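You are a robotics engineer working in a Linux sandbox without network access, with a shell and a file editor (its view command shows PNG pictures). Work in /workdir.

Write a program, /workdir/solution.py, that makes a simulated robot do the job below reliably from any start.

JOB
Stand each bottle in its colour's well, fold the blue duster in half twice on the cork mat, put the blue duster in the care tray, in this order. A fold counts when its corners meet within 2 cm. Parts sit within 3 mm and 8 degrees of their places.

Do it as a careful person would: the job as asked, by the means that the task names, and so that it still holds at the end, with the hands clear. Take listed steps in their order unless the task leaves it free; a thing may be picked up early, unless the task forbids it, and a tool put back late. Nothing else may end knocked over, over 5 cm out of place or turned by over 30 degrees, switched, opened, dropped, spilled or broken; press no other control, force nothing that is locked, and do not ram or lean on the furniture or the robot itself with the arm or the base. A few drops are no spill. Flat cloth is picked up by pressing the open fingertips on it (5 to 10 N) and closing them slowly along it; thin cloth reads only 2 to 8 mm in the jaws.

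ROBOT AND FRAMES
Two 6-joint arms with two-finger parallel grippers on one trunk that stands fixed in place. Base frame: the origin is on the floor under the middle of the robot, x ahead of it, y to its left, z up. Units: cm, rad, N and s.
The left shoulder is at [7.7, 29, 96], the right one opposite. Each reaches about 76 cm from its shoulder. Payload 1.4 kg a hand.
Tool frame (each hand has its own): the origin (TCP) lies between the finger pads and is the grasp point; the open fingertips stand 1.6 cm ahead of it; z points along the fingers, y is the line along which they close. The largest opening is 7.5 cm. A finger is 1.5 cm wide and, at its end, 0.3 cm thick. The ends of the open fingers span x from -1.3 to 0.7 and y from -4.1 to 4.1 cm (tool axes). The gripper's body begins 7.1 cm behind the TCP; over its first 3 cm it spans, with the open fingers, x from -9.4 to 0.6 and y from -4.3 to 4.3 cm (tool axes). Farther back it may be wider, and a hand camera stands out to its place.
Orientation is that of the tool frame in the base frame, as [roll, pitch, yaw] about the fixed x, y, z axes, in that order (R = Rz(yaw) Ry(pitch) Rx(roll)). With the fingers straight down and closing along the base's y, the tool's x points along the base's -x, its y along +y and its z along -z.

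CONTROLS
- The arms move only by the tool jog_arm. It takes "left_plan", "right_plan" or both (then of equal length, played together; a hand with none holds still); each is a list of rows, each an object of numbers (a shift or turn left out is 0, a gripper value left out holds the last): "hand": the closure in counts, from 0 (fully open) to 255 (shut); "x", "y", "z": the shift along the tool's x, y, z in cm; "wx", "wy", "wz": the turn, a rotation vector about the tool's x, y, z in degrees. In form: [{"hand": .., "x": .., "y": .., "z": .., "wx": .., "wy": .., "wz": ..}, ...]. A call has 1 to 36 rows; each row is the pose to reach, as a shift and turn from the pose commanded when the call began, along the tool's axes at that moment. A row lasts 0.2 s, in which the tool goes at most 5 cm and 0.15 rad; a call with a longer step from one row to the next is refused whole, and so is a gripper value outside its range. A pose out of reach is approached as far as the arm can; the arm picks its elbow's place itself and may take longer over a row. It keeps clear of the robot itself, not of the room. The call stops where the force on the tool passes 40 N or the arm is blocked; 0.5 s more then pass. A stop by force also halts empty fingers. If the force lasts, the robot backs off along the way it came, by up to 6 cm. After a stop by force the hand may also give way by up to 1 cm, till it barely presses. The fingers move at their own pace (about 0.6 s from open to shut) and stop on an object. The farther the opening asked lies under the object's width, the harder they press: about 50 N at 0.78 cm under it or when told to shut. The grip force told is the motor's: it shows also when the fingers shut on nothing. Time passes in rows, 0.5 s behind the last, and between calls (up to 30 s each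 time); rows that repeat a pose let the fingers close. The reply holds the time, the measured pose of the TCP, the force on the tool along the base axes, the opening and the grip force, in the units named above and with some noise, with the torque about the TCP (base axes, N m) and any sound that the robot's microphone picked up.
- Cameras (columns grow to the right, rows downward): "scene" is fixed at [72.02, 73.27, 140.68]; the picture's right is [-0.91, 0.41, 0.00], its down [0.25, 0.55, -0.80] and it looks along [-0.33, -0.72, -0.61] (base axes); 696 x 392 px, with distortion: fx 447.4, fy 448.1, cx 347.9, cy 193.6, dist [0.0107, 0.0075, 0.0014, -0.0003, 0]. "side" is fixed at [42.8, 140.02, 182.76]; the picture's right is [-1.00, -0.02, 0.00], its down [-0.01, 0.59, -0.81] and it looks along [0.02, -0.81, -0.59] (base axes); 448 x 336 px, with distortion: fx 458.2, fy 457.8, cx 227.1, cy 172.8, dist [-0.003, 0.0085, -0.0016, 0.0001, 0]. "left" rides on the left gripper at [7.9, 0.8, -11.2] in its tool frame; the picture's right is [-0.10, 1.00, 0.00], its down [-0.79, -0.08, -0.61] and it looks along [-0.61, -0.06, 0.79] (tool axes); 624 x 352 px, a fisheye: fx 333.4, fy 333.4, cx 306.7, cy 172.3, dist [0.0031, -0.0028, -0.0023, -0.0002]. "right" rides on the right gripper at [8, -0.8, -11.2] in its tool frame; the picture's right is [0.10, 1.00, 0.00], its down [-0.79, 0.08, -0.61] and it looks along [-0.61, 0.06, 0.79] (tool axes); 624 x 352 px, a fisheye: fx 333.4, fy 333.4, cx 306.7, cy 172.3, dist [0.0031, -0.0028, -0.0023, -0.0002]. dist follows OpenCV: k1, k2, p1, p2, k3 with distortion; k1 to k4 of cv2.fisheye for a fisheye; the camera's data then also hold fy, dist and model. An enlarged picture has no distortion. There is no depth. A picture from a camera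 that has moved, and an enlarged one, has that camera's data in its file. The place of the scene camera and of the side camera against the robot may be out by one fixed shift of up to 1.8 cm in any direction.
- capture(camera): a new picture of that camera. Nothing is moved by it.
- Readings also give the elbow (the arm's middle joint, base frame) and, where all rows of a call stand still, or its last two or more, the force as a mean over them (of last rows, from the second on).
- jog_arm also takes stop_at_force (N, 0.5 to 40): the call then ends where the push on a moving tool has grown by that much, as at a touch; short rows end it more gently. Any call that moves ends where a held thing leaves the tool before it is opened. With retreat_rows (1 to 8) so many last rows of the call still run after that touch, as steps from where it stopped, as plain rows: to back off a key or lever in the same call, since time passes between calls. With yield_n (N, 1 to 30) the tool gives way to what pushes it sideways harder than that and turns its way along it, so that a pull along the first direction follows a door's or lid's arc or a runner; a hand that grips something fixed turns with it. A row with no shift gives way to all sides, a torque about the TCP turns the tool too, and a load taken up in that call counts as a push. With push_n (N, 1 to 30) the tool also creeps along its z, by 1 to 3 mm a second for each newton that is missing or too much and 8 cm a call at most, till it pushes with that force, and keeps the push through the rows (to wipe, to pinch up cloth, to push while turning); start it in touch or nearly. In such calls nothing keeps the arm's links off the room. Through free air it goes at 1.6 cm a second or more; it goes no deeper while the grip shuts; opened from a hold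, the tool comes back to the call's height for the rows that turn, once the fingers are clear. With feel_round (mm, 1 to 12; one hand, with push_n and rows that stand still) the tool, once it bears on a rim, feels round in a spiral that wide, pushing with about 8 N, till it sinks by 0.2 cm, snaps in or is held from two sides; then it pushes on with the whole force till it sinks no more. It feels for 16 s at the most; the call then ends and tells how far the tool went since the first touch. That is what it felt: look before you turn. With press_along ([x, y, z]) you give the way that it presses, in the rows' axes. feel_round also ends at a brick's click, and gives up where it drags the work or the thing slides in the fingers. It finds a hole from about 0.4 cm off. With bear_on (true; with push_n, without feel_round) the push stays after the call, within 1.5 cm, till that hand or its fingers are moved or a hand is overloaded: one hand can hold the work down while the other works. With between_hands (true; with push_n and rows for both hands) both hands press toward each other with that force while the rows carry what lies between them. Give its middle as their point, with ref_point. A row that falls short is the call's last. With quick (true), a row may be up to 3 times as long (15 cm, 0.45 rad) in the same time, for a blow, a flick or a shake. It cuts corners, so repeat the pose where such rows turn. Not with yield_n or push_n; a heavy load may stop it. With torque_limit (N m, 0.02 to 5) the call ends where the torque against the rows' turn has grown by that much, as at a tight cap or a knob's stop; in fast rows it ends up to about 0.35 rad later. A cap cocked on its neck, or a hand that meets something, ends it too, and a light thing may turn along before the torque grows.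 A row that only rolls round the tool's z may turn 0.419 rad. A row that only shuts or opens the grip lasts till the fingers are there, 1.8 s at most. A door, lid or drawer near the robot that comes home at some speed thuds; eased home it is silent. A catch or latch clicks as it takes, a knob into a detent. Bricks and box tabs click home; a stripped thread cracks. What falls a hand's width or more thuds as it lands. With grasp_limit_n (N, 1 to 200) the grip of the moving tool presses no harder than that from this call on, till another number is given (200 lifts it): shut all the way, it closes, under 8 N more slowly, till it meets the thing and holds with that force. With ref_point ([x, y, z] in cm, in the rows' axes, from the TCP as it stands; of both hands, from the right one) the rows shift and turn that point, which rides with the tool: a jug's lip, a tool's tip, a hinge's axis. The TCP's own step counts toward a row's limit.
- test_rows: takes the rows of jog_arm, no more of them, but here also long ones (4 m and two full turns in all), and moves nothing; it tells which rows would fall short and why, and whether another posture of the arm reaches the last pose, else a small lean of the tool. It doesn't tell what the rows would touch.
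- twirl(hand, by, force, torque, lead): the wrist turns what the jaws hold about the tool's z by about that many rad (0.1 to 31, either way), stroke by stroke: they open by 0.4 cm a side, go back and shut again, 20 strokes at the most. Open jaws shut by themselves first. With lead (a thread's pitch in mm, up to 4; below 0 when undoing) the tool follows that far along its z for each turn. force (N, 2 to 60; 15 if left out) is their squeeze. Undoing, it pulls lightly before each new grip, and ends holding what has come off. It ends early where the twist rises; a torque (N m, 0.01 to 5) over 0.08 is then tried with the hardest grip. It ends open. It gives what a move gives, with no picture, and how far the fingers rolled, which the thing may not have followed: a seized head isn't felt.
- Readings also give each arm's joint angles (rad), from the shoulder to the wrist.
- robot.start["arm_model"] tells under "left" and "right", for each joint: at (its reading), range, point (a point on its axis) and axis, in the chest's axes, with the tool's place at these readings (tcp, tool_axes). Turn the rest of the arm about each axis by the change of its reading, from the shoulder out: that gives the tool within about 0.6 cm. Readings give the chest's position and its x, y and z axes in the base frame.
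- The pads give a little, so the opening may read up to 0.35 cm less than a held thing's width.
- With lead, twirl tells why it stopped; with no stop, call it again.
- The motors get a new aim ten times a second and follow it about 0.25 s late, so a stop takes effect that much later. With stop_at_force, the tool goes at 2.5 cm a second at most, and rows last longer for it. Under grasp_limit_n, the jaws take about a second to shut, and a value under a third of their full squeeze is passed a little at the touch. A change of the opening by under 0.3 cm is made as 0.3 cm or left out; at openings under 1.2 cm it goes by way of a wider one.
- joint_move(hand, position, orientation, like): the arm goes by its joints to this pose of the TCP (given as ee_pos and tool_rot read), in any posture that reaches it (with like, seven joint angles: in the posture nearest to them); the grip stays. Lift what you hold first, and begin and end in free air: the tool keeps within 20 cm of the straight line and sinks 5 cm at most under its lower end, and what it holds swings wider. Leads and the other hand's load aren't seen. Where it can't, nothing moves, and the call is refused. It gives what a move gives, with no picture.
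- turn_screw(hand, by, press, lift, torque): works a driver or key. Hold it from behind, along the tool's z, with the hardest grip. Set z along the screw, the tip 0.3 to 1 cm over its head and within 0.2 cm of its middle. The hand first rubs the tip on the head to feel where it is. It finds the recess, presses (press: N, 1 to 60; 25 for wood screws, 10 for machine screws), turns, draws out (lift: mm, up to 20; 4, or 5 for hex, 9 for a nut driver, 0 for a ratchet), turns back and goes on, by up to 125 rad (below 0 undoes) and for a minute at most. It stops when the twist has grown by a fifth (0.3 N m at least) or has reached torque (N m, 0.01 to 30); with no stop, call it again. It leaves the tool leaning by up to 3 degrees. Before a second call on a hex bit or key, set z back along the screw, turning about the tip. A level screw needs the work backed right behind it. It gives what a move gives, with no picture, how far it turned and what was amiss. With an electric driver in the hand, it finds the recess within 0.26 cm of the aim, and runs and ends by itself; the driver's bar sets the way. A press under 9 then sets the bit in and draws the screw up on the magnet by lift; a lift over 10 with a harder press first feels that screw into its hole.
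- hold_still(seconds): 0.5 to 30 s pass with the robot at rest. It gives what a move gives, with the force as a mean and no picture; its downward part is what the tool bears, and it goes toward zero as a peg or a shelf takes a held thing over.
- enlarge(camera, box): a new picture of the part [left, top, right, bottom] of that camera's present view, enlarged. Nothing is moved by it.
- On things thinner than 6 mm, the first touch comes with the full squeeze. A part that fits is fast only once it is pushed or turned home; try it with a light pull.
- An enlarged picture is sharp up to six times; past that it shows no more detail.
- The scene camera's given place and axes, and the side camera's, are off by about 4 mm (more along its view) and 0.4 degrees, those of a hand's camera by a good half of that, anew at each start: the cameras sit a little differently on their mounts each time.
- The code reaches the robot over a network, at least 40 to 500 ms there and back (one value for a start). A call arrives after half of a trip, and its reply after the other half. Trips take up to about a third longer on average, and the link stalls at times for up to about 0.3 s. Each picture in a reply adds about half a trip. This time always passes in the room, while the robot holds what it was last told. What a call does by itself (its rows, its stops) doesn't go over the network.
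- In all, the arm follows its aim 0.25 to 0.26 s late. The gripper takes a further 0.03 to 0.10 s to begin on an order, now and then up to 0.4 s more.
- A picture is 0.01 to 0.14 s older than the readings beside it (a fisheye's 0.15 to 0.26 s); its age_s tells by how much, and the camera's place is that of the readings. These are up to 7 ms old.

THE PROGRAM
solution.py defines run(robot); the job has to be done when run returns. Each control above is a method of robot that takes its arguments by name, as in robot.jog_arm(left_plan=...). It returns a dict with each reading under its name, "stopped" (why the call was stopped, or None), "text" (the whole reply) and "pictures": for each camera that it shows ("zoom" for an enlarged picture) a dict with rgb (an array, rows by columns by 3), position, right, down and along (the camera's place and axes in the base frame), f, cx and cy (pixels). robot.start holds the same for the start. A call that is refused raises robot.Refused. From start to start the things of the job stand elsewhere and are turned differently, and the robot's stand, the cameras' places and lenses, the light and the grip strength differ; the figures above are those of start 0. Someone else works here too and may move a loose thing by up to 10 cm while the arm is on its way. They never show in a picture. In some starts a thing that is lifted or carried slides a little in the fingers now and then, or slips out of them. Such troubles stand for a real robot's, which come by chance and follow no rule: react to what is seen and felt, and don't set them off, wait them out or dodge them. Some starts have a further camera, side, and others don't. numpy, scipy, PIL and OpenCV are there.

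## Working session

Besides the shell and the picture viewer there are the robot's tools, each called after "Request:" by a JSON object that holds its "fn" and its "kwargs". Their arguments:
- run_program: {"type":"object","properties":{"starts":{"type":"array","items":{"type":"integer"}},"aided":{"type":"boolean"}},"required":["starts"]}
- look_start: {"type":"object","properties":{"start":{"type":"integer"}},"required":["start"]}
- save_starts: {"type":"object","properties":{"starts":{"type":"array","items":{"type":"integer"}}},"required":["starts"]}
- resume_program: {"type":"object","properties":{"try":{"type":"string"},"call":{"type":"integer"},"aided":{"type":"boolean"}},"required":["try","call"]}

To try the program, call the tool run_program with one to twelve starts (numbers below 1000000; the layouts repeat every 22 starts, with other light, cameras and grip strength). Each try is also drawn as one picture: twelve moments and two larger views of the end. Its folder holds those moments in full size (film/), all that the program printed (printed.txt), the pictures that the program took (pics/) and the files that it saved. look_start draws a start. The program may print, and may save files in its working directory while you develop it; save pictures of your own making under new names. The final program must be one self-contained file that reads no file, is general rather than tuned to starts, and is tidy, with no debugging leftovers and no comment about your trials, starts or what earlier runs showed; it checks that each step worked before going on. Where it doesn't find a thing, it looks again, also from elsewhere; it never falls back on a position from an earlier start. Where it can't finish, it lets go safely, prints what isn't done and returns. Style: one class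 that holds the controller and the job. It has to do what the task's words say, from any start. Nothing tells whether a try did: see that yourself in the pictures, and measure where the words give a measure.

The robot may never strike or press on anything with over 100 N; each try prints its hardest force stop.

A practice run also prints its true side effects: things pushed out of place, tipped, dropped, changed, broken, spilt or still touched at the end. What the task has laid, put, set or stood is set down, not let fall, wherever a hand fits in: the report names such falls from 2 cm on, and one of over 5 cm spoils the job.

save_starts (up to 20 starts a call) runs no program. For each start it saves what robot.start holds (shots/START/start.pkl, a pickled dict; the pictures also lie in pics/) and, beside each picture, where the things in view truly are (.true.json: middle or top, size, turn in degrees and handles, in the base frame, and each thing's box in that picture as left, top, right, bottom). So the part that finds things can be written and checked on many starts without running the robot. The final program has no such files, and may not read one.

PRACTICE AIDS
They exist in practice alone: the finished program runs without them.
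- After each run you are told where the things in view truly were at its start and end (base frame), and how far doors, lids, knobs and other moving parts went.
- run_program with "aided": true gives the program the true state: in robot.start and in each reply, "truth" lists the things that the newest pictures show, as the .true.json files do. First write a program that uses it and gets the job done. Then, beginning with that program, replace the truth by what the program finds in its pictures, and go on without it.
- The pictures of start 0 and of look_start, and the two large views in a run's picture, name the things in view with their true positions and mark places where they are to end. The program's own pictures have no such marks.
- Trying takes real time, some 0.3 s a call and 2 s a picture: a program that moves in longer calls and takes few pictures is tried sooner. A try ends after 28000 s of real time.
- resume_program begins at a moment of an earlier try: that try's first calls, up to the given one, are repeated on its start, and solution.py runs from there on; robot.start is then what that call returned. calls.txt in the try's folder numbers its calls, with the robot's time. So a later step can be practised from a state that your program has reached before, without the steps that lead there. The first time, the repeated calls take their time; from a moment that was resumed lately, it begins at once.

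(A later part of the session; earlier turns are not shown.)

```bash
cd /workdir; cat src/00_head.py src/10_geom.py src/20_outline.py
```

```text
"""Stand three bottles in their wells, fold the duster twice on the cork mat, put it in the tray.

Lengths are in cm and angles in rad unless a name says otherwise. All places are in a world
frame that is tied to the cork mat: its edges locate the fixed cameras and calibrate both arms.
"""
import itertools
import time
from types import SimpleNamespace

import cv2
import numpy as np
from scipy import ndimage
from scipy.optimize import least_squares
from scipy.spatial.transform import Rotation

HANDS = ("left", "right")
UP = np.array([0.0, 0.0, 1.0])
DOWN = np.diag([-1.0, 1.0, -1.0])
SQUARE = np.array([[-0.5, -0.5], [0.5, -0.5], [0.5, 0.5], [-0.5, 0.5]])

# The gripper.
FULL_OPENING = 7.5
FINGERTIP = np.array([0.2, 0.0, 1.6])
STEADYING_TIME = 0.35  # s: a hand camera's picture is older than the readings
# Balls (x, y, z, radius in tool axes) that hold the hand behind its fingers, camera included.
HAND_BALLS = np.array([
    [-2, -2.2, -8.6, 2.7], [-2, 2.2, -8.6, 2.7], [-7, -2.2, -8.6, 2.7], [-7, 2.2, -8.6, 2.7],
    [-4.4, 0, -12.5, 3.8], [-4.4, 0, -17, 4.2], [-9, 0, -17, 3.8],
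    [1.5, 0, -12, 1.1], [3.5, 0, -12, 1.1], [5.5, 0, -12, 1.1], [8.2, 0, -11.7, 2.0]])
# The same for one finger, with y counted from its pad.
FINGER_BALLS = np.array([[0, 0.2, 0.9, 0.7], [-0.8, 0.4, -1, 1.1], [-1.8, 0.7, -3.2, 1.6],
                         [-2.5, 1.0, -5.6, 2.1], [-6, 1.0, -5.8, 2.0]])

# How far out from a shoulder and how far up a hand camera meets the shelf and the arm's column.
SHELF_CORNER, COLUMN_CORNER = (12.0, -7.0), (8.0, 9.0)

HANDS_APART = 3.8
WRIST_GIVE = 0.001  # rad for each N cm on the wrist's pitch joint

# Sizes of the things of the job.
MAT_SIDE, MAT_THICKNESS = 42.0, 0.3
COLOURS = ("red", "yellow", "green")
BOTTLE_RADIUS, BOTTLE_HEIGHT, LABEL_SPAN = 1.78, 10.8, (2.5, 7.5)
CAP_RADIUS, CAP_SPAN = 1.04, (8.95, 10.75)
RING_RADII = 2.07, 2.8
TRAY_SIZE, TRAY_HEIGHT, TRAY_FLOOR = np.array([29.6, 23.6]), 3.0, 0.6
WELLS_FROM_TRAY_MIDDLE, WELLS_FROM_TRAY_BED = 11.6, 14.6

# How a bottle is handled: height of the grip on it, opening of the fingers, their force in N,
# the hand's distance for a last look, and the lift that clears the tray's rim.
BOTTLE_GRASP_HEIGHT, BOTTLE_OPENING, BOTTLE_GRIP, STAND_OFF, CARRY_HEIGHT = 5.8, 6.0, 40, 8.5, 4.5

# The duster's side, the cells of its map, and the push in N for a pinch.
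DUSTER_SIDE, MAP_STEP, REACH = 29.7, 0.2, 67.0

# Spread of an arm's errors: joint offsets, sag of three joints, base shift, base turn,
# shift and turn of the hand camera on its mount.
ARM_SPREAD = np.r_[[0.035] * 6, [0.01] * 3, [2.0] * 3, [0.015] * 3, [0.2] * 3, [0.005] * 3]
CAMERA_SPREAD = np.r_[[1.0] * 3, [0.007] * 3]


class Unfinished(Exception):
    """A step of the job could not be done."""


# ---------------------------------------------------------------- geometry

def norm(v):
    return np.linalg.norm(v, axis=-1)


def unit(v):
    v = np.asarray(v, float)
    return v / (norm(v)[..., None] + 1e-12)


def turn(vector):
    """Rotation matrix of a rotation vector."""
    return cv2.Rodrigues(np.asarray(vector, float))[0]


def turn_vector(matrix):
    return Rotation.from_matrix(matrix).as_rotvec()


def wrap(angle, period=2 * np.pi):
    return (angle + period / 2) % period - period / 2


def bearing(v):
    return np.arctan2(v[1], v[0])


def direction(angle):
    return np.array([np.cos(angle), np.sin(angle)])


def across(v):
    """A plane vector turned a quarter to the left."""
    return np.stack([-v[..., 1], v[..., 0]], -1)


def at_height(xy, z):
    xy = np.asarray(xy, float)[..., :2]
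    return np.concatenate([xy, np.broadcast_to(z, xy.shape[:-1])[..., None]], -1)


def rectangle(centre, yaw, size):
    """Corners of a rectangle in the plane, counter-clockwise."""
    return centre[:2] + (SQUARE * size) @ turn(UP * yaw)[:2, :2].T


def tool_axes(heading, tilt, roll=0.0):
    """Fingers leaning by `tilt` from straight down toward `heading`, rolled about themselves."""
    return turn(UP * heading) @ turn([0, -tilt, 0]) @ DOWN @ turn(UP * roll)


def stance_axes(stance):
    """Tool axes of a stance: the lean of the fingers along x and y, and the way the hand faces."""
    return turn([stance[1], -stance[0], 0]) @ turn(UP * stance[2]) @ DOWN


def stance_of(axes):
    lean = unit(axes[:2, 2]) * np.arccos(np.clip(-axes[2, 2], -1, 1))
    return np.r_[lean, bearing(turn([-lean[1], lean[0], 0]) @ -axes[:, 0])]


def upright(facing, lean=0.0):
    """The stance with both fingertips level that faces this way and leans that way too."""
    return np.r_[lean * direction(facing), facing]


def gaps_between(first, second):
    """For each ball of one body, its least gap to the balls of another."""
    return (norm(first[0][:, None] - second[0]) - second[1]).min(1) - first[1]


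def make_row(shift=(0, 0, 0), spin=(0, 0, 0), opening=None):
    row = dict(zip(("x", "y", "z", "wx", "wy", "wz"), np.r_[shift, np.degrees(spin)].tolist()))
    if opening is not None:
        row["hand"] = int(round(255 * (1 - opening / FULL_OPENING)))
    return row


# ---------------------------------------------------------------- kinematics

def arm_geometry(model, chest):
    """Link lengths and joint conventions of an arm, from the robot's own model."""
    used = [0, 1, 3, 4, 5, 6]
    point, axis = np.array(model["point"])[used] + chest, unit(np.array(model["axis"])[used])
    tcp, axes = np.array(model["tcp"]) + chest, np.array(model["tool_axes"]).T
    wrist = point[4] + axis[4] * ((point[5] - point[4]) @ axis[4])
    arm = SimpleNamespace(
        point=point, axis=axis, tcp=tcp, axes=Rotation.from_matrix(axes).as_matrix(),
        at=np.array(model["at"])[used], range=np.array(model["range"])[used],
        base=at_height(point[0], point[1, 2]), shoulder=norm(point[1, :2] - point[0, :2]),
        links=norm(np.diff([*point[1:4], wrist], axis=0)), hand=axes.T @ (tcp - wrist))
    arm.sign = np.sign([axis[0, 2], 1, 1, 1, axis[4] @ np.cross(axes[:, 2], axis[1]),
                        axis[5] @ axes[:, 2]])
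    arm.zero = arm.at - arm.sign * link_angles(arm, tcp, axes)[0]
    return arm


def link_angles(arm, position, axes):
    """Closed-form angles of the six links for a tool pose, and the reach that is left."""
    upper, fore, last = arm.links
    wrist = position - axes @ arm.hand - arm.base
    heading = bearing(wrist)
    cos, sin = np.cos(heading), np.sin(heading)
    x, z = (np.array([[cos, sin, 0], [-sin, cos, 0], [0, 0, 1]]) @ axes).T[::2]
    pitch = np.arctan2(z[0], z[2]) % (2 * np.pi)
    out = np.hypot(*wrist[:2]) - arm.shoulder - last * np.sin(pitch)
    rise = wrist[2] - last * np.cos(pitch)
    span = np.hypot(out, rise)
    elbow = np.arccos(np.clip((span ** 2 - upper ** 2 - fore ** 2) / (2 * upper * fore), -1, 1))
    shoulder = np.arctan2(out, rise) - np.arctan2(fore * np.sin(elbow),
                                                  upper + fore * np.cos(elbow))
    roll = np.arctan2(-x[1], (x[0] * z[2] - x[2] * z[0]))
    angles = [heading, shoulder, elbow, pitch - shoulder - elbow,
              np.arcsin(np.clip(z[1], -1, 1)), -roll]
    return np.array(angles), upper + fore - span


def inverse(arm, position, axes):
    """Joint readings for a tool pose, and how far they stay from each limit (below 0: beyond)."""
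    angles, reach = link_angles(arm, position, axes)
    joints = arm.zero + arm.sign * angles
    return joints, np.append(np.minimum(joints - arm.range[:, 0], arm.range[:, 1] - joints), reach / 8)


def forward(arm, joints):
    """Tool position and axes for joint readings, and a point on each joint's axis."""
    axes, shift, points = np.eye(3), np.zeros(3), []
    for point, axis, angle in zip(arm.point, arm.axis, joints - arm.at):
        points.append(axes @ point + shift)
        axes = axes @ turn(axis * angle)
        shift = points[-1] - axes @ point
    return axes @ arm.tcp + shift, axes @ arm.axes, np.array(points)


def true_pose(arm, error, position, axes):
    """Where the tool really is when it reads this pose."""
    joints = inverse(arm, position, axes)[0]
    read_position, read_axes, points = forward(arm, joints)
    lever = (points[4, :2] - points[1:4, :2]) @ unit(points[4, :2] - arm.base[:2])
    sag = np.r_[0, error[6:9] * lever / [40, 25, 7], 0, 0]
    bent_position, bent_axes, _ = forward(arm, joints + error[:6] + sag)
    lean = turn(error[12:15])
    position = bent_position + position - read_position
    return (arm.base + error[9:12] + lean @ (position - arm.base),
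            lean @ bent_axes @ read_axes.T @ axes)


def read_pose(arm, error, position, axes):
    """The pose that the tool reads when it really is at this one."""
    guess = position, axes
    for _ in range(3):
        real = true_pose(arm, error, *guess)
        guess = guess[0] + position - real[0], axes @ real[1].T @ guess[1]
    return guess


# ---------------------------------------------------------------- pictures

def project(view, points):
    """Pixels of world points; those behind the camera come out far off the picture."""
    local = (np.asarray(points, float) - view.position) @ view.axes
    k = view.dist
    if view.fisheye:
        radius = norm(local[..., :2]) + 1e-9
        angle = np.arctan2(radius, local[..., 2])
        flat = local[..., :2] * (angle * np.polyval([*k[3::-1], 1], angle ** 2) / radius)[..., None]
    else:
        x, y = np.moveaxis(local[..., :2] / np.maximum(local[..., 2:], 1e-3), -1, 0).clip(-3, 3)
        square = x * x + y * y
        gain = np.polyval([k[4], k[1], k[0], 1], square)
        flat = np.stack([x * gain + 2 * k[2] * x * y + k[3] * (square + 2 * x * x),
                         y * gain + 2 * k[3] * x * y + k[2] * (square + 2 * y * y)], -1)
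    return np.where(local[..., 2:] > 0.1, flat * view.focal + view.centre, -1e4)


def sight_lines(view, pixels):
    """Unit rays through pixels, in the camera's own axes."""
    flat = ((np.asarray(pixels, float) - view.centre) / view.focal).reshape(-1, 1, 2)
    undistort = cv2.fisheye.undistortPoints if view.fisheye else cv2.undistortPoints
    return unit(at_height(undistort(flat, np.eye(3), view.dist)[:, 0], 1.0))


def back_project(view, pixels, z):
    """World points at height z that are seen at these pixels."""
    rays = sight_lines(view, pixels) @ view.axes.T
    return view.position + rays * ((z - view.position[2]) / rays[:, 2])[:, None]


def sample(image, pixels):
    """Values of a float picture at a grid of pixels; NaN outside it."""
    return cv2.remap(image, pixels.astype(np.float32), None, cv2.INTER_LINEAR,
                     borderMode=cv2.BORDER_CONSTANT, borderValue=(np.nan,) * 3)


def plane_grid(centre, half, step):
    """World x, y of the cells of a square map; the column is x and the row is y."""
    ticks = np.arange(-half, half + step / 2, step)
    return np.stack(np.meshgrid(ticks, ticks), -1) + centre[:2]


def warmth(rgb):
    """High for cork, about zero for the bench, and well below zero for the duster."""
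    return (rgb[..., 0] - rgb[..., 2]) / (rgb.sum(-1) + 12)


def shows_colour(rgb, colour):
    """Which values of a white-balanced picture have this colour."""
    rgb = np.nan_to_num(rgb)
    top = rgb.max(-1) + 4
    redder, greener = (rgb[..., 0] - rgb[..., 1]) / top, (rgb[..., 1] - rgb[..., 2]) / top
    if colour == "red":
        return (redder - greener > 0.33) & (top > 35)
    if colour == "yellow":
        return (greener > 0.35) & (redder > 0.05) & (redder < greener - 0.1) & (top > 60)
    return (redder < -0.15) & (greener > 0.15) & (top > 30)


def bottle_rim(view, foot, axis):
    """Points on the outline of a bottle's foot, label and cap in a picture, and points inside."""
    offset = view.position - foot
    toward = unit(offset - axis * (offset @ axis))
    side = np.cross(axis, toward)
    rim, inside = [], []
    for radius, (low, high) in ((BOTTLE_RADIUS - 0.02, (0.1, LABEL_SPAN[0])),
                                (BOTTLE_RADIUS, LABEL_SPAN), (CAP_RADIUS, CAP_SPAN)):
        def surface(angle, z):
            return foot + z * axis + radius * (np.cos(angle) * toward + np.sin(angle) * side)

        top_shows = radius == CAP_RADIUS and offset @ axis > high
        for angle in np.linspace(-0.9, 0.9, 7):
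            for point, inward in ((surface(angle, low), axis),
                                  (surface(angle + np.pi * top_shows, high), -axis)):
                rim.append(point)
                inside.append(point + 0.1 * inward)
        grazing = np.arccos(min(radius / (offset @ toward), 1))
        for sign, z in itertools.product((-1, 1), np.arange(low + 0.3, high, 0.4)):
            rim.append(surface(sign * grazing, z))
            inside.append(rim[-1] - 0.1 * sign * side)
    return np.array(rim), np.array(inside)


def ring_rim(view, centre, axis):
    """Points on both rims of a well's ring, and points inside its colour."""
    spokes = at_height(direction(np.arange(0, 2 * np.pi, 0.13)).T, 0)
    inner, outer = RING_RADII
    return (centre + np.r_[inner * spokes, outer * spokes],
            centre + np.r_[(inner + 0.1) * spokes, (outer - 0.1) * spokes])


def blank_out(view, points):
    """Mark the part of a picture that lies between these points as unknown."""
    pixels = project(view, points.reshape(-1, 3))
    pixels = pixels[pixels[:, 0] > -1e3]
    if len(pixels) > 2:
        cv2.fillConvexPoly(view.rgb, cv2.convexHull(pixels.round().astype(np.int32)), (np.nan,) * 3)


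def fit_rims(colour, views, rims, origin, axis, spread):
    """Fit a bottle or a ring to pictures; `spread` is the doubt in x, y, z and its lean.

    Returns its origin, its axis and the share of its rims that fits."""
    def placed(x):
        spin, pivot = turn(np.r_[x[3:] * spread[3], 0]), BOTTLE_GRASP_HEIGHT * axis
        return origin + x[:3] * spread[:3] + pivot - spin @ pivot, spin

    def misfit(x):
        base, spin = placed(x)
        return np.concatenate([x] + [
            np.arcsinh(((project(view, base + rim @ spin.T) - pixels) * inward).sum(1) / 0.7)
            for view, rim, pixels, inward in seen])

    x = np.zeros(5)
    for reach, sought in ((0.9, colour), (0.5, colour), (0.4, None), (0.25, None), (0.15, None)):
        base, spin = placed(x)
        seen, count = [], 0
        for view in views:
            rim, inside = rims(view, base, spin @ axis)
            pixels_per_cm = view.focal[0] / norm(view.position - rim.mean(0))
            found, pixels, inward = rim_edges(view, sought, rim, inside,
                                              max(2.0, reach * pixels_per_cm))
            seen.append((view, (rim[found] - base) @ spin, pixels[found], inward[found]))
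            count += len(rim)
        fit = least_squares(misfit, x, max_nfev=15)
        x = fit.x
    base, spin = placed(x)
    return base, spin @ axis, (abs(fit.fun[5:]) < 1.5).sum() / count


def rim_edges(view, colour, rim, inside, reach):
    """Edges near rim points, of a colour or else of any kind: which were found, the pixels and
    the ways along which they were sought."""
    pixels = project(view, rim)
    inward = unit(project(view, inside) - pixels)
    steps = np.arange(-reach - 2, reach + 2.1, 0.5)
    strips = sum(sample(view.rgb, (pixels + k * across(inward))[:, None]
                        + steps[:, None] * inward[:, None]) for k in (-1, 0, 1)) / 3
    contrast = np.nan_to_num(norm(strips[:, 6:-2] ** 0.5 - strips[:, 2:-6] ** 0.5))
    if colour:
        has = shows_colour(strips, colour)
        contrast *= has[:, 8:] & ~has[:, :-8]
    best = (contrast * np.exp(-(steps[4:-4] / reach) ** 2 / 2)).argmax(1)
    peak = contrast[np.arange(len(rim)), best]
    weight = np.maximum(contrast - 0.7 * peak[:, None], 0)
    weight *= abs(steps[4:-4] - steps[4:-4][best, None]) < 2.1
    shift = weight @ steps[4:-4] / (weight.sum(1) + 1e-9)
    return peak > 1.0, pixels + shift[:, None] * inward, inward


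def mat_edge_rays(view, corners, reach):
    """Rays to the mat's rim, sought within `reach` pixels of where it is expected.

    Returns the rays in the camera's axes and, for each, the two ends of its edge."""
    image = cv2.GaussianBlur(view.rgb, (0, 0), 0.8)
    steps = np.arange(-reach - 5, reach + 5.1, 0.5)
    found, ends = [], []
    for side in range(4):
        first, second = corners[side], corners[(side + 1) % 4]
        inward = at_height(across(unit(second - first)), 0)
        points = first + np.linspace(0.03, 0.97, 36)[:, None] * (second - first)
        pixels = project(view, points)
        normal = across(unit(project(view, points + 0.1 * unit(second - first)) - pixels))
        normal *= np.sign(((project(view, points + 0.1 * inward) - pixels) * normal).sum(1))[:, None]
        strips = np.nan_to_num(sample(image, pixels[:, None] + steps[:, None] * normal[:, None]))
        warm, light = warmth(strips), strips.sum(-1)
        outer, inner = np.s_[:, :-14], np.s_[:, 14:]
        ratio = light[outer] / (light[inner] + 1)
        plausible = ((light[inner] > 100) & (ratio > 0.6) & (ratio < 1.7)
                     & (abs(warm[outer]) < 0.13) & (warm[inner] > 0.1) & (warm[inner] < 0.4))
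        rise = (warm[inner] - warm[outer]) * plausible
        for row, best in enumerate(rise.argmax(1)):
            if rise[row, best] > 0.11 and 3 <= best < rise.shape[1] - 3:
                window = np.s_[best - 3:best + 18]
                slope = np.diff(warm[row, window])
                slope = np.maximum(slope - 0.2 * slope.max(), 0)
                shift = slope @ (steps[window][1:] - 0.25) / slope.sum()
                found.append(pixels[row] + shift * normal[row])
                flank_shows = (view.position - first) @ inward < 0
                ends.append(np.array([first, second]) - UP * MAT_THICKNESS * flank_shows / 2)
    if len(found) < 12:
        return None
    return sight_lines(view, found), np.array(ends)


def edge_misfit(position, axes, rays, ends):
    """How far rays pass from their edges, in thousandths of a rad."""
    planes = unit(np.cross(ends[:, 0] - position, ends[:, 1] - position))
    return 1000 * ((rays @ axes.T) * planes).sum(1)


# ---------------------------------------------------------------- the duster's outline

def make_map(grid, mask, unseen, views):
    """The duster seen from above: its area, outline and the corners of that outline."""
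    depth = MAP_STEP * ndimage.gaussian_filter(
        ndimage.distance_transform_edt(mask) - ndimage.distance_transform_edt(~mask), 1)

    def depth_at(points):
        cells = np.moveaxis((points - grid[0, 0])[..., ::-1] / MAP_STEP, -1, 0)
        return ndimage.map_coordinates(depth, cells.reshape(2, -1), order=1,
                                       mode="nearest").reshape(cells.shape[1:])

    contour = max(cv2.findContours(mask.astype(np.uint8), cv2.RETR_EXTERNAL,
                                   cv2.CHAIN_APPROX_NONE)[0], key=len)
    outline = grid[0, 0] + MAP_STEP * contour[::-1, 0]
    ahead, behind = (np.roll(outline, steps, 0) - outline for steps in (-11, 11))
    angles = np.arctan2((across(ahead) * behind).sum(1), (ahead * behind).sum(1)) % (2 * np.pi)
    angles = ndimage.gaussian_filter1d(angles, 1.5, mode="wrap")
    sharpest = angles == ndimage.minimum_filter1d(angles, 21, mode="wrap")
    return SimpleNamespace(
        grid=grid, mask=mask, views=views, depth_at=depth_at, outline=outline, angles=angles,
        tips=np.flatnonzero(sharpest & (angles < 2.6)), middle=grid[mask].mean(0),
        area=mask.sum() * MAP_STEP ** 2, hidden=(unseen & (abs(depth + 0.7) < 0.25)).sum() * MAP_STEP ** 2 / 0.5)


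def make_spot(place, inward, width=3.6):
    """Where to pinch: between the fingertips, which close along `inward` from this opening."""
    return SimpleNamespace(place=place, inward=inward, width=width, slide=0.8, force=7, corner=False, facing=None)


def spot_at_tip(duster, tip, width=3.6):
    """A pinch along the middle of a tip of the outline."""
    point = duster.outline[tip]
    near = duster.grid[duster.mask & (norm(duster.grid - point) < 5)]
    inward = unit(near.mean(0) - point)
    return make_spot(point + (0.6 + width / 2) * inward, inward, width)


def spot_on_edge(duster, end, other_end, width=3.6):
    """A pinch along an edge of the outline, as near to its end as the fingers find cloth."""
    along = unit(other_end - end)
    steps = np.arange(-1, 8, 0.1)[:, None]
    lines = [end + side * 1.2 * across(along) + steps * along for side in (1, -1)]
    line = max(lines, key=lambda points: duster.depth_at(points).mean())
    first = np.argmax(duster.depth_at(line) > 0.4)
    return make_spot(line[first] + along * width / 2, along, width)


def is_edge(duster, first, second):
    """Whether the outline runs straight from one of its points to another."""
    count = len(duster.outline)
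    if (second - first) % count > count / 2:
        first, second = second, first
    points = np.roll(duster.outline, -first, 0)[:(second - first) % count + 1]
    inward = (points - points[0]) @ across(unit(points[-1] - points[0]))
    return inward.min() > -1.6 and inward.max() < 2.2 and norm(points[-1] - points[0]) < DUSTER_SIDE + 1.5


def corner_odds(duster, drawn, known):
    """For each tip of the outline, the odds that it is one of the duster's own corners.

    What trailed when it was last `drawn` out is a corner; so is what lies where one was let go."""
    points = duster.outline[duster.tips]
    odds = 0.4 * np.clip(2.5 - duster.angles[duster.tips], 0.1, 1)
    if drawn is not None:
        behind = points @ drawn - (duster.outline @ drawn).min()
        odds += 0.55 * np.clip(1.2 - behind / 9, 0, 1)
    for place in known:
        nearest = norm(points - place).argmin()
        odds[nearest] += 0.45 * (norm(points[nearest] - place) < 5)
    return odds.clip(0, 0.95)


def pairs_to_spread(duster, odds):
    """Pairs of pinches, those first that most likely take two corners of one edge."""
    pairs = []
    for pair in itertools.combinations(range(len(odds)), 2):
        tips, chances = duster.tips[list(pair)], odds[list(pair)]
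        ends = duster.outline[tips]
        span = norm(ends[1] - ends[0])
        if span > 14:
            edge = is_edge(duster, *tips)
            merit = (chances.sum() + 0.5 * chances.max() + min(span, 26) / 60
                     + 0.5 * edge * chances.max() * min(span / 26, 1) - 0.5 * (span > DUSTER_SIDE + 1.5))
            pairs.append((merit, tips, chances, edge))
    for _, tips, chances, edge in sorted(pairs, key=lambda pair: -pair[0]):
        ends = duster.outline[tips]
        spots = ([spot_on_edge(duster, *ends), spot_on_edge(duster, *ends[::-1])] if edge
                 else [spot_at_tip(duster, tip) for tip in tips])
        for spot, chance in zip(spots, chances):
            spot.corner = chance > 0.6
        yield spots


def square_corner(duster, tip):
    """The place of a flat, square corner at a tip of the outline, or None if it is blunt or askew."""
    points = np.roll(duster.outline, -tip, 0)
    lines = []
    for flank in (points[:60], points[:-60:-1]):
        flank = flank[abs(norm(flank - points[0]) - 5) < 3]
        if len(flank) < 10:
            return None
        along = np.linalg.svd(flank - flank.mean(0))[2][0]
        lines.append((flank.mean(0), along * np.sign(along @ (flank[-1] - flank[0]))))
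    (first, ahead), (second, behind) = lines
    if abs(ahead @ behind) > 0.35:
        return None
    corner = first + ahead * np.linalg.solve(np.c_[ahead, -behind], second - first)[0]
    return corner if norm(points - corner).min() < 0.9 else None


def clean_edges(duster):
    """Pairs of flat, square corners with a whole edge of the duster between them."""
    corners = {tip: square_corner(duster, tip) for tip in duster.tips}
    corners = {tip: corner for tip, corner in corners.items() if corner is not None}
    return [(corners[first], corners[second]) for first, second in itertools.combinations(corners, 2)
            if norm(corners[first] - corners[second]) > DUSTER_SIDE - 2.5 and is_edge(duster, first, second)]
```

```bash
cd /workdir; cat src/30_ctl.py
```

```text
class CareKitJob:
    """The controller of both arms and the job that they do."""

    def __init__(self, robot):
        self.robot = robot
        self.state = robot.start
        chest = np.array(self.state["chest position"])
        self.arms = {h: arm_geometry(self.state["arm_model"][h], chest) for h in HANDS}
        self.errors = {h: np.zeros(len(ARM_SPREAD)) for h in HANDS}
        self.edges_seen = {h: [] for h in HANDS}
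        self.fixed = [name for name in robot.start["pictures"] if name not in HANDS]
        self.errors.update({name: np.zeros(6) for name in self.fixed})
        self.gains = {name: np.ones(3, np.float32) for name in self.errors}
        self.views = {name: self.make_view(name, picture)
                      for name, picture in robot.start["pictures"].items()}
        self.mat = self.mat_yaw = self.bench = self.duster_place = None
        self.bottles, self.wells, self.seated, self.tray = {}, {}, set(), None
        self.slides = {}

    # ------------------------------------------------------------ cameras and calibration

    def make_view(self, name, picture):
        axes = np.array([picture[key] for key in ("right", "down", "along")], float).T
        view = SimpleNamespace(
            name=name, rgb=picture["rgb"] * self.gains[name],
            given=(np.array(picture["position"], float), Rotation.from_matrix(axes).as_matrix()),
            focal=np.array([picture["f"], picture.get("fy", picture["f"])]),
            centre=np.array([picture["cx"], picture["cy"]]),
            dist=np.array(picture.get("dist", np.zeros(5)), float),
            fisheye=picture.get("model") == "fisheye",
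            tool=self.reading(name) if name in HANDS else None)
        return self.locate(view)

    def camera_pose(self, view, error):
        position, axes = view.given
        if view.tool is None:
            return position + error[:3], turn(error[3:]) @ axes
        real = true_pose(self.arms[view.name], error, *view.tool)
        mount = view.tool[1].T
        return (real[0] + real[1] @ (mount @ (position - view.tool[0]) + error[15:18]),
                real[1] @ turn(error[18:]) @ mount @ axes)

    def locate(self, view):
        view.position, view.axes = self.camera_pose(view, self.errors[view.name])
        return view

    def mat_corners(self):
        return at_height(rectangle(self.mat, self.mat_yaw, MAT_SIDE), self.mat[2])

    def find_mat(self):
        """Search the fixed cameras' pictures for a cork square, then fit it and them exactly."""
        step, chest = 0.6, np.array(self.state["chest position"])
        grid = plane_grid(chest + [50, 0, 0], 66, step)
        cells = plane_grid(np.zeros(2), 0.62 * MAT_SIDE, step)
        best = -np.inf
        for z in chest[2] - np.arange(10, 36, 1.5):
            warm = sum(np.nan_to_num(np.clip(sample(
                warmth(self.views[name].rgb), project(self.views[name], at_height(grid, z))),
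                0.02, 0.2) - 0.11) for name in self.fixed).astype(np.float32)
            for yaw in np.radians(np.arange(-12, 13, 3)):
                depth = MAT_SIDE / 2 - abs(cells @ turn(UP * yaw)[:2, :2]).max(-1)
                template = np.sign(depth) * (abs(depth) < 2.5)
                score = cv2.filter2D(warm, -1, template.astype(np.float32))
                if score.max() > best:
                    best = score.max()
                    self.mat = at_height(grid.reshape(-1, 2)[score.argmax()], z)
                    self.mat_yaw = yaw
        for reach in (14, 6, 3):
            self.fit_mat(reach)
        self.bench, self.duster_place = self.mat[2] - MAT_THICKNESS, self.mat[:2]

    def balance(self, view):
        """Set a camera's colour gains so that the bench round the mat comes out mid grey."""
        corners = rectangle(self.mat, self.mat_yaw, MAT_SIDE + 4)
        band = np.linspace(corners, np.roll(corners, 1, 0), 40)
        values = np.nan_to_num(sample(view.rgb, project(view, at_height(band, self.bench))))
        values = values[(abs(warmth(values)) < 0.13) & (values.sum(-1) > 150)]
        if len(values) > 10:
            gain = (125 / np.median(values, 0)).astype(np.float32)
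            self.gains[view.name] *= gain
            view.rgb *= gain

    def look(self, name):
        """A new picture; one from a hand also refines that arm's calibration."""
        if name in HANDS:
            time.sleep(STEADYING_TIME)
        view = self.make_view(name, self.robot.capture(camera=name)["pictures"][name])
        if name in HANDS:
            self.calibrate(view)
        self.views[name] = view
        return view

    def look_closer(self, name, points):
        """An enlarged picture that holds these points, as far as the camera sees them."""
        size = self.views[name].rgb.shape[1::-1]
        pixels = project(self.views[name], points).reshape(-1, 2)
        low, high = np.clip([pixels.min(0), pixels.max(0)], 0, size)
        if (high - low).min() < 12:
            return self.look(name)
        reply = self.robot.enlarge(camera=name, box=[int(edge) for edge in (*low, *high)])
        return self.make_view(name, reply["pictures"]["zoom"])

    def fit_mat(self, reach):
        middle, yaw = self.mat, self.mat_yaw
        seen = {name: mat_edge_rays(self.views[name], self.mat_corners(), reach)
                for name in self.fixed}
        seen = {name: edges for name, edges in seen.items() if edges}
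        if not seen:
            raise Unfinished("the cork mat was not found")

        def misfit(x):
            parts = [x[4:] / np.tile(CAMERA_SPREAD, len(seen))]
            for error, (name, (rays, ends)) in zip(x[4:].reshape(-1, 6), seen.items()):
                moved = (ends - middle) @ turn(UP * x[3]).T + middle + x[:3]
                miss = edge_misfit(*self.camera_pose(self.views[name], error), rays, moved)
                parts.append(np.arcsinh(miss / 0.5))
            return np.concatenate(parts)

        start = np.concatenate([np.zeros(4)] + [self.errors[name] for name in seen])
        x = least_squares(misfit, start, x_scale="jac").x
        self.mat, self.mat_yaw = middle + x[:3], yaw + x[3]
        for error, name in zip(x[4:].reshape(-1, 6), seen):
            self.errors[name] = error
            self.locate(self.views[name])

    def calibrate(self, view):
        """Refine an arm's errors by the mat's edges in one more picture of its camera."""
        hand, seen = view.name, self.edges_seen[view.name]

        def misfit(x, pictures):
            error = x * ARM_SPREAD
            return np.concatenate([x] + [
                np.arcsinh(edge_misfit(*self.camera_pose(v, error), *edges)) * 3 / len(edges[0]) ** 0.5
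                for v, edges in pictures])

        seen[:] = seen[:4] + seen[4:][-6:]
        for reach in (36, 12, 4) if not seen else (16, 5) if len(seen) < 4 else (6,):
            edges = mat_edge_rays(view, self.mat_corners(), reach)
            if edges is None:
                return
            fit = least_squares(misfit, self.errors[hand] / ARM_SPREAD,
                                args=(seen + [(view, edges)],), max_nfev=12)
            self.errors[hand] = fit.x * ARM_SPREAD
            self.locate(view)
        seen.append((view, edges))

    # ------------------------------------------------------------ moving

    def reading(self, hand):
        return (np.array(self.state[hand + "_ee_pos"], float),
                Rotation.from_euler("xyz", self.state[hand + "_tool_rot"]).as_matrix())

    def pose(self, hand):
        return true_pose(self.arms[hand], self.errors[hand], *self.reading(hand))

    def opening(self, hand):
        return self.state[hand + "_gripper_width"]

    def jog(self, plans, **options):
        self.state = self.robot.jog_arm(**{h + "_plan": rows for h, rows in plans.items()}, **options)
        return self.state["stopped"] or ("out of reach" if "out of reach" in self.state["text"] else None)

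    def move(self, paths, speed=4.0, opening=None, **options):
        """Lead hands in step along straight lines through world poses, `speed` cm a row.

        Returns why the robot stopped early, or None."""
        begin = {hand: self.reading(hand) for hand in paths}
        track = {hand: [begin[hand]] for hand in paths}
        for goals in zip(*paths.values()):
            legs = {}
            for hand, goal in zip(paths, goals):
                position, axes = read_pose(self.arms[hand], self.errors[hand], *goal)
                start = track[hand][-1]
                legs[hand] = start, position - start[0], turn_vector(start[1].T @ axes)
            count = int(max(max(norm(shift) / speed, norm(spin) / 0.14)
                            for _, shift, spin in legs.values())) + 1
            for hand, (start, shift, spin) in legs.items():
                track[hand] += [(start[0] + shift * part, start[1] @ turn(spin * part))
                                for part in np.arange(1, count + 1) / count]
        for first in range(0, len(track[hand]) - 1, 36):
            plans = {}
            for hand, poses in track.items():
                origin, axes = poses[first]
                plans[hand] = [make_row(axes.T @ (p - origin), turn_vector(axes.T @ r), opening)
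                               for p, r in poses[first + 1:first + 37]]
            if stopped := self.jog(plans, **options):
                return stopped
        return None

    def shift(self, hand, by, **options):
        position, axes = self.pose(hand)
        return self.move({hand: [(position + by, axes)]}, **options)

    def settle(self, goals, within=0.12):
        """Work off what the soft joints leave of the way to these poses."""
        for _ in range(4):
            off = {hand: [goal] for hand, goal in goals.items()
                   if norm(self.pose(hand)[0] - goal[0]) > within}
            if not off or self.move(off):
                return

    def set_fingers(self, hands, opening, **options):
        return self.jog({hand: [make_row(opening=opening)] for hand in hands}, **options)

    def margins(self, hand, pose):
        """How far a world pose stays from the arm's limits and its camera from the robot's body."""
        arm, error = self.arms[hand], self.errors[hand]
        real = true_pose(arm, error, *pose)
        position, axes = 2 * pose[0] - real[0], pose[1] @ real[1].T @ pose[1]
        camera = position + axes @ HAND_BALLS[-1, :3] - arm.base
        shelf = max(camera[0] - SHELF_CORNER[0], camera[2] - SHELF_CORNER[1])
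        column = max(norm(camera[:2]) - COLUMN_CORNER[0], camera[2] - COLUMN_CORNER[1])
        return np.append(inverse(arm, position, axes)[1], [shelf / 8, column / 8])

    def margin(self, hand, pose):
        return self.margins(hand, pose).min()

    def outward(self, hand, point):
        return bearing(point[:2] - self.arms[hand].base[:2])

    def reachable(self, hand, position, tilt=0.3, roll=0.0, heading=None):
        """The pose at this place whose lean is nearest to `tilt` and well within reach."""
        heading = self.outward(hand, position) if heading is None else heading
        poses = [(np.asarray(position, float), tool_axes(heading, lean, roll))
                 for lean in sorted(np.arange(0, 1.7, 0.06), key=lambda lean: abs(lean - tilt))]
        return max(poses, key=lambda pose: min(self.margin(hand, pose), 0.14))

    def body(self, hand, pose, opening):
        """Centres and radii of balls that hold the fingers, the hand and the forearm."""
        finger = FINGER_BALLS + [0, opening / 2, 0, 0]
        balls = np.r_[finger, finger * [1, -1, 1, 1], HAND_BALLS]
        arm = self.arms[hand]
        points = forward(arm, inverse(arm, *pose)[0])[2]
        return (np.r_[pose[0] + balls[:, :3] @ pose[1].T, np.linspace(points[3], points[2], 5)],
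                np.r_[balls[:, 3], [4.5] * 5])

    def clearance(self, centres, radii, ignore=None):
        """Least gap between balls and the bench, the tray and the bottles."""
        gaps = [centres[:, 2] - self.bench]
        if self.tray is not None:
            local = abs((centres[:, :2] - self.tray.middle) @ turn(UP * self.tray.yaw)[:2, :2])
            gaps.append(norm(np.maximum(np.c_[local - TRAY_SIZE / 2, gaps[0] - TRAY_HEIGHT], 0)))
        for colour, foot in self.bottles.items():
            if colour != ignore:
                aside, above = norm(centres[:, :2] - foot[:2]), centres[:, 2] - foot[2]
                for radius, top in ((BOTTLE_RADIUS, CAP_SPAN[0]), (CAP_RADIUS, CAP_SPAN[1])):
                    gaps.append(norm(np.maximum(np.c_[aside - radius, above - top], 0)))
        return (np.min(gaps, 0) - radii).min()

    def stances_for(self, tips, wishes, start=None, level=(), opening=2.0):
        """Stances near to those wished that put hands' fingertips at points, within reach and
        clear of each other and the room, and what they lack of that (0 if nothing).

        A hand without a point stays where it is. A `level` one has both fingertips equally high."""
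        still = [self.body(h, self.pose(h), self.opening(h)) for h in HANDS if h not in tips]

        def misfit(x):
            soft, hard, bodies = [], [], list(still)
            for (hand, tip), stance in zip(tips.items(), x.reshape(-1, 3)):
                pose = self.tip_pose(tip, stance)
                bodies.append(self.body(hand, pose, opening))
                soft += [*(stance - wishes[hand]), 20 * (hand in level) * pose[1][2, 1]]
                hard += [*(25 * (0.1 - self.margins(hand, pose))),
                         1.2 - self.clearance(bodies[-1][0][10:], bodies[-1][1][10:])]
            hard += [*(HANDS_APART - gaps_between(*bodies))]
            return np.concatenate([soft, np.maximum(hard, 0)])

        guesses = [[start[hand]] if start else
                   [wishes[hand] + np.r_[lean * direction(self.outward(hand, tip)), 0] for lean in (0, 0.7)]
                   for hand, tip in tips.items()]
        fit = min((least_squares(misfit, np.concatenate(guess), x_scale=0.3, ftol=1e-3, xtol=1e-3, max_nfev=30)
                   for guess in itertools.product(*guesses)), key=lambda fit: fit.cost)
        return dict(zip(tips, fit.x.reshape(-1, 3))), fit.fun[4 * len(tips):].max()

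    @staticmethod
    def tip_pose(tip, stance):
        axes = stance_axes(stance)
        return tip - axes @ FINGERTIP, axes

    def tip(self, hand):
        position, axes = self.pose(hand)
        return position + axes @ FINGERTIP

    def stance(self, hand):
        position, axes = self.pose(hand)
        stance, outward = stance_of(axes), self.outward(hand, position)
        return np.r_[stance[:2], outward + wrap(stance[2] - outward)]

    def lead(self, ways, wishes=None, speed=3.5, **options):
        """Lead fingertips in step along straight lines through points, while the hands turn
        evenly into the stances wished."""
        first = {hand: self.stance(hand) for hand in ways}
        wishes = wishes or {hand: upright(stance[2]) for hand, stance in first.items()}
        points = np.array([[self.tip(hand), *way] for hand, way in ways.items()])
        turns = max(norm(wishes[hand] - first[hand]) for hand in ways)
        lengths = norm(np.diff(points, axis=1)).max(0) + 0.01
        counts = (lengths * max(1 / 7, turns / lengths.sum() / 0.5)).astype(int) + 1
        steps = np.concatenate([np.linspace(points[:, k], points[:, k + 1], count + 1)[1:]
                                for k, count in enumerate(counts)])
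        stances, paths = first, {hand: [] for hand in ways}
        for k, step in enumerate(steps):
            left = 1 - (k + 1) / len(steps)
            tips = dict(zip(ways, step))
            stances = self.stances_for(tips, {h: wishes[h] + left * (first[h] - wishes[h]) for h in ways},
                                       stances)[0]
            for hand in ways:
                paths[hand].append(self.tip_pose(tips[hand], stances[hand]))
        return self.move(paths, speed=speed, **options)

    def joint_path(self, hand, start, goal):
        """Poses along an even turn of all joints, arched upward as far as the way needs."""
        arm = self.arms[hand]
        first, last = inverse(arm, *start)[0], inverse(arm, *goal)[0]
        parts = np.linspace(0, 1, 13)[1:-1]
        enough = min(3.0, *(self.clearance(*self.body(hand, pose, 5)) for pose in (start, goal)))
        for lift in (0, 0.12, 0.25, 0.4, 0.55):
            joints = first + parts[:, None] * (last - first)
            joints[:, 1] -= lift * np.sin(np.pi * parts) ** 0.5
            path = [forward(arm, angles)[:2] for angles in joints]
            if min(self.clearance(*self.body(hand, pose, 5)) for pose in path) > enough - 0.3:
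                break
        return path

    def travel(self, goals, opening=None):
        """Move hands through free air to these poses."""
        paths = {hand: self.joint_path(hand, self.pose(hand), goal) for hand, goal in goals.items()}
        length = max(norm(self.pose(h)[0] - goal[0]) + 30 * norm(turn_vector(self.pose(h)[1].T @ goal[1]))
                     for h, goal in goals.items())
        every = 6 if length < 20 else 3 if length < 60 else 2
        return self.move({hand: paths[hand][every - 1::every] + [goals[hand]] for hand in goals},
                         speed=4.8, opening=opening)

    def lookout(self, hand, heading, out=22.0, height=23.0):
        """A pose near the shoulder from which the hand's camera overlooks the bench."""
        place = self.arms[hand].base[:2] + out * direction(heading)
        return self.reachable(hand, at_height(place, self.bench + height), 0.0)

    def get_bearings(self):
        """Find the mat and calibrate the cameras and the arms by it."""
        self.find_mat()
        for hand in HANDS:
            self.calibrate(self.views[hand])
        for view in self.views.values():
            self.balance(view)
        toward = {hand: self.outward(hand, self.mat) for hand in HANDS}
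        for left, right in (((toward["left"] - 0.2, 33, 17), (toward["right"] - 0.25, 36, 21)),
                            ((toward["left"] + 0.3, 22, 23), (toward["right"] - 0.5, 22, 23))):
            self.travel({"left": self.lookout("left", *left), "right": self.lookout("right", *right)})
            for hand in HANDS:
                self.look(hand)

    def note(self, *values):
        pass
```

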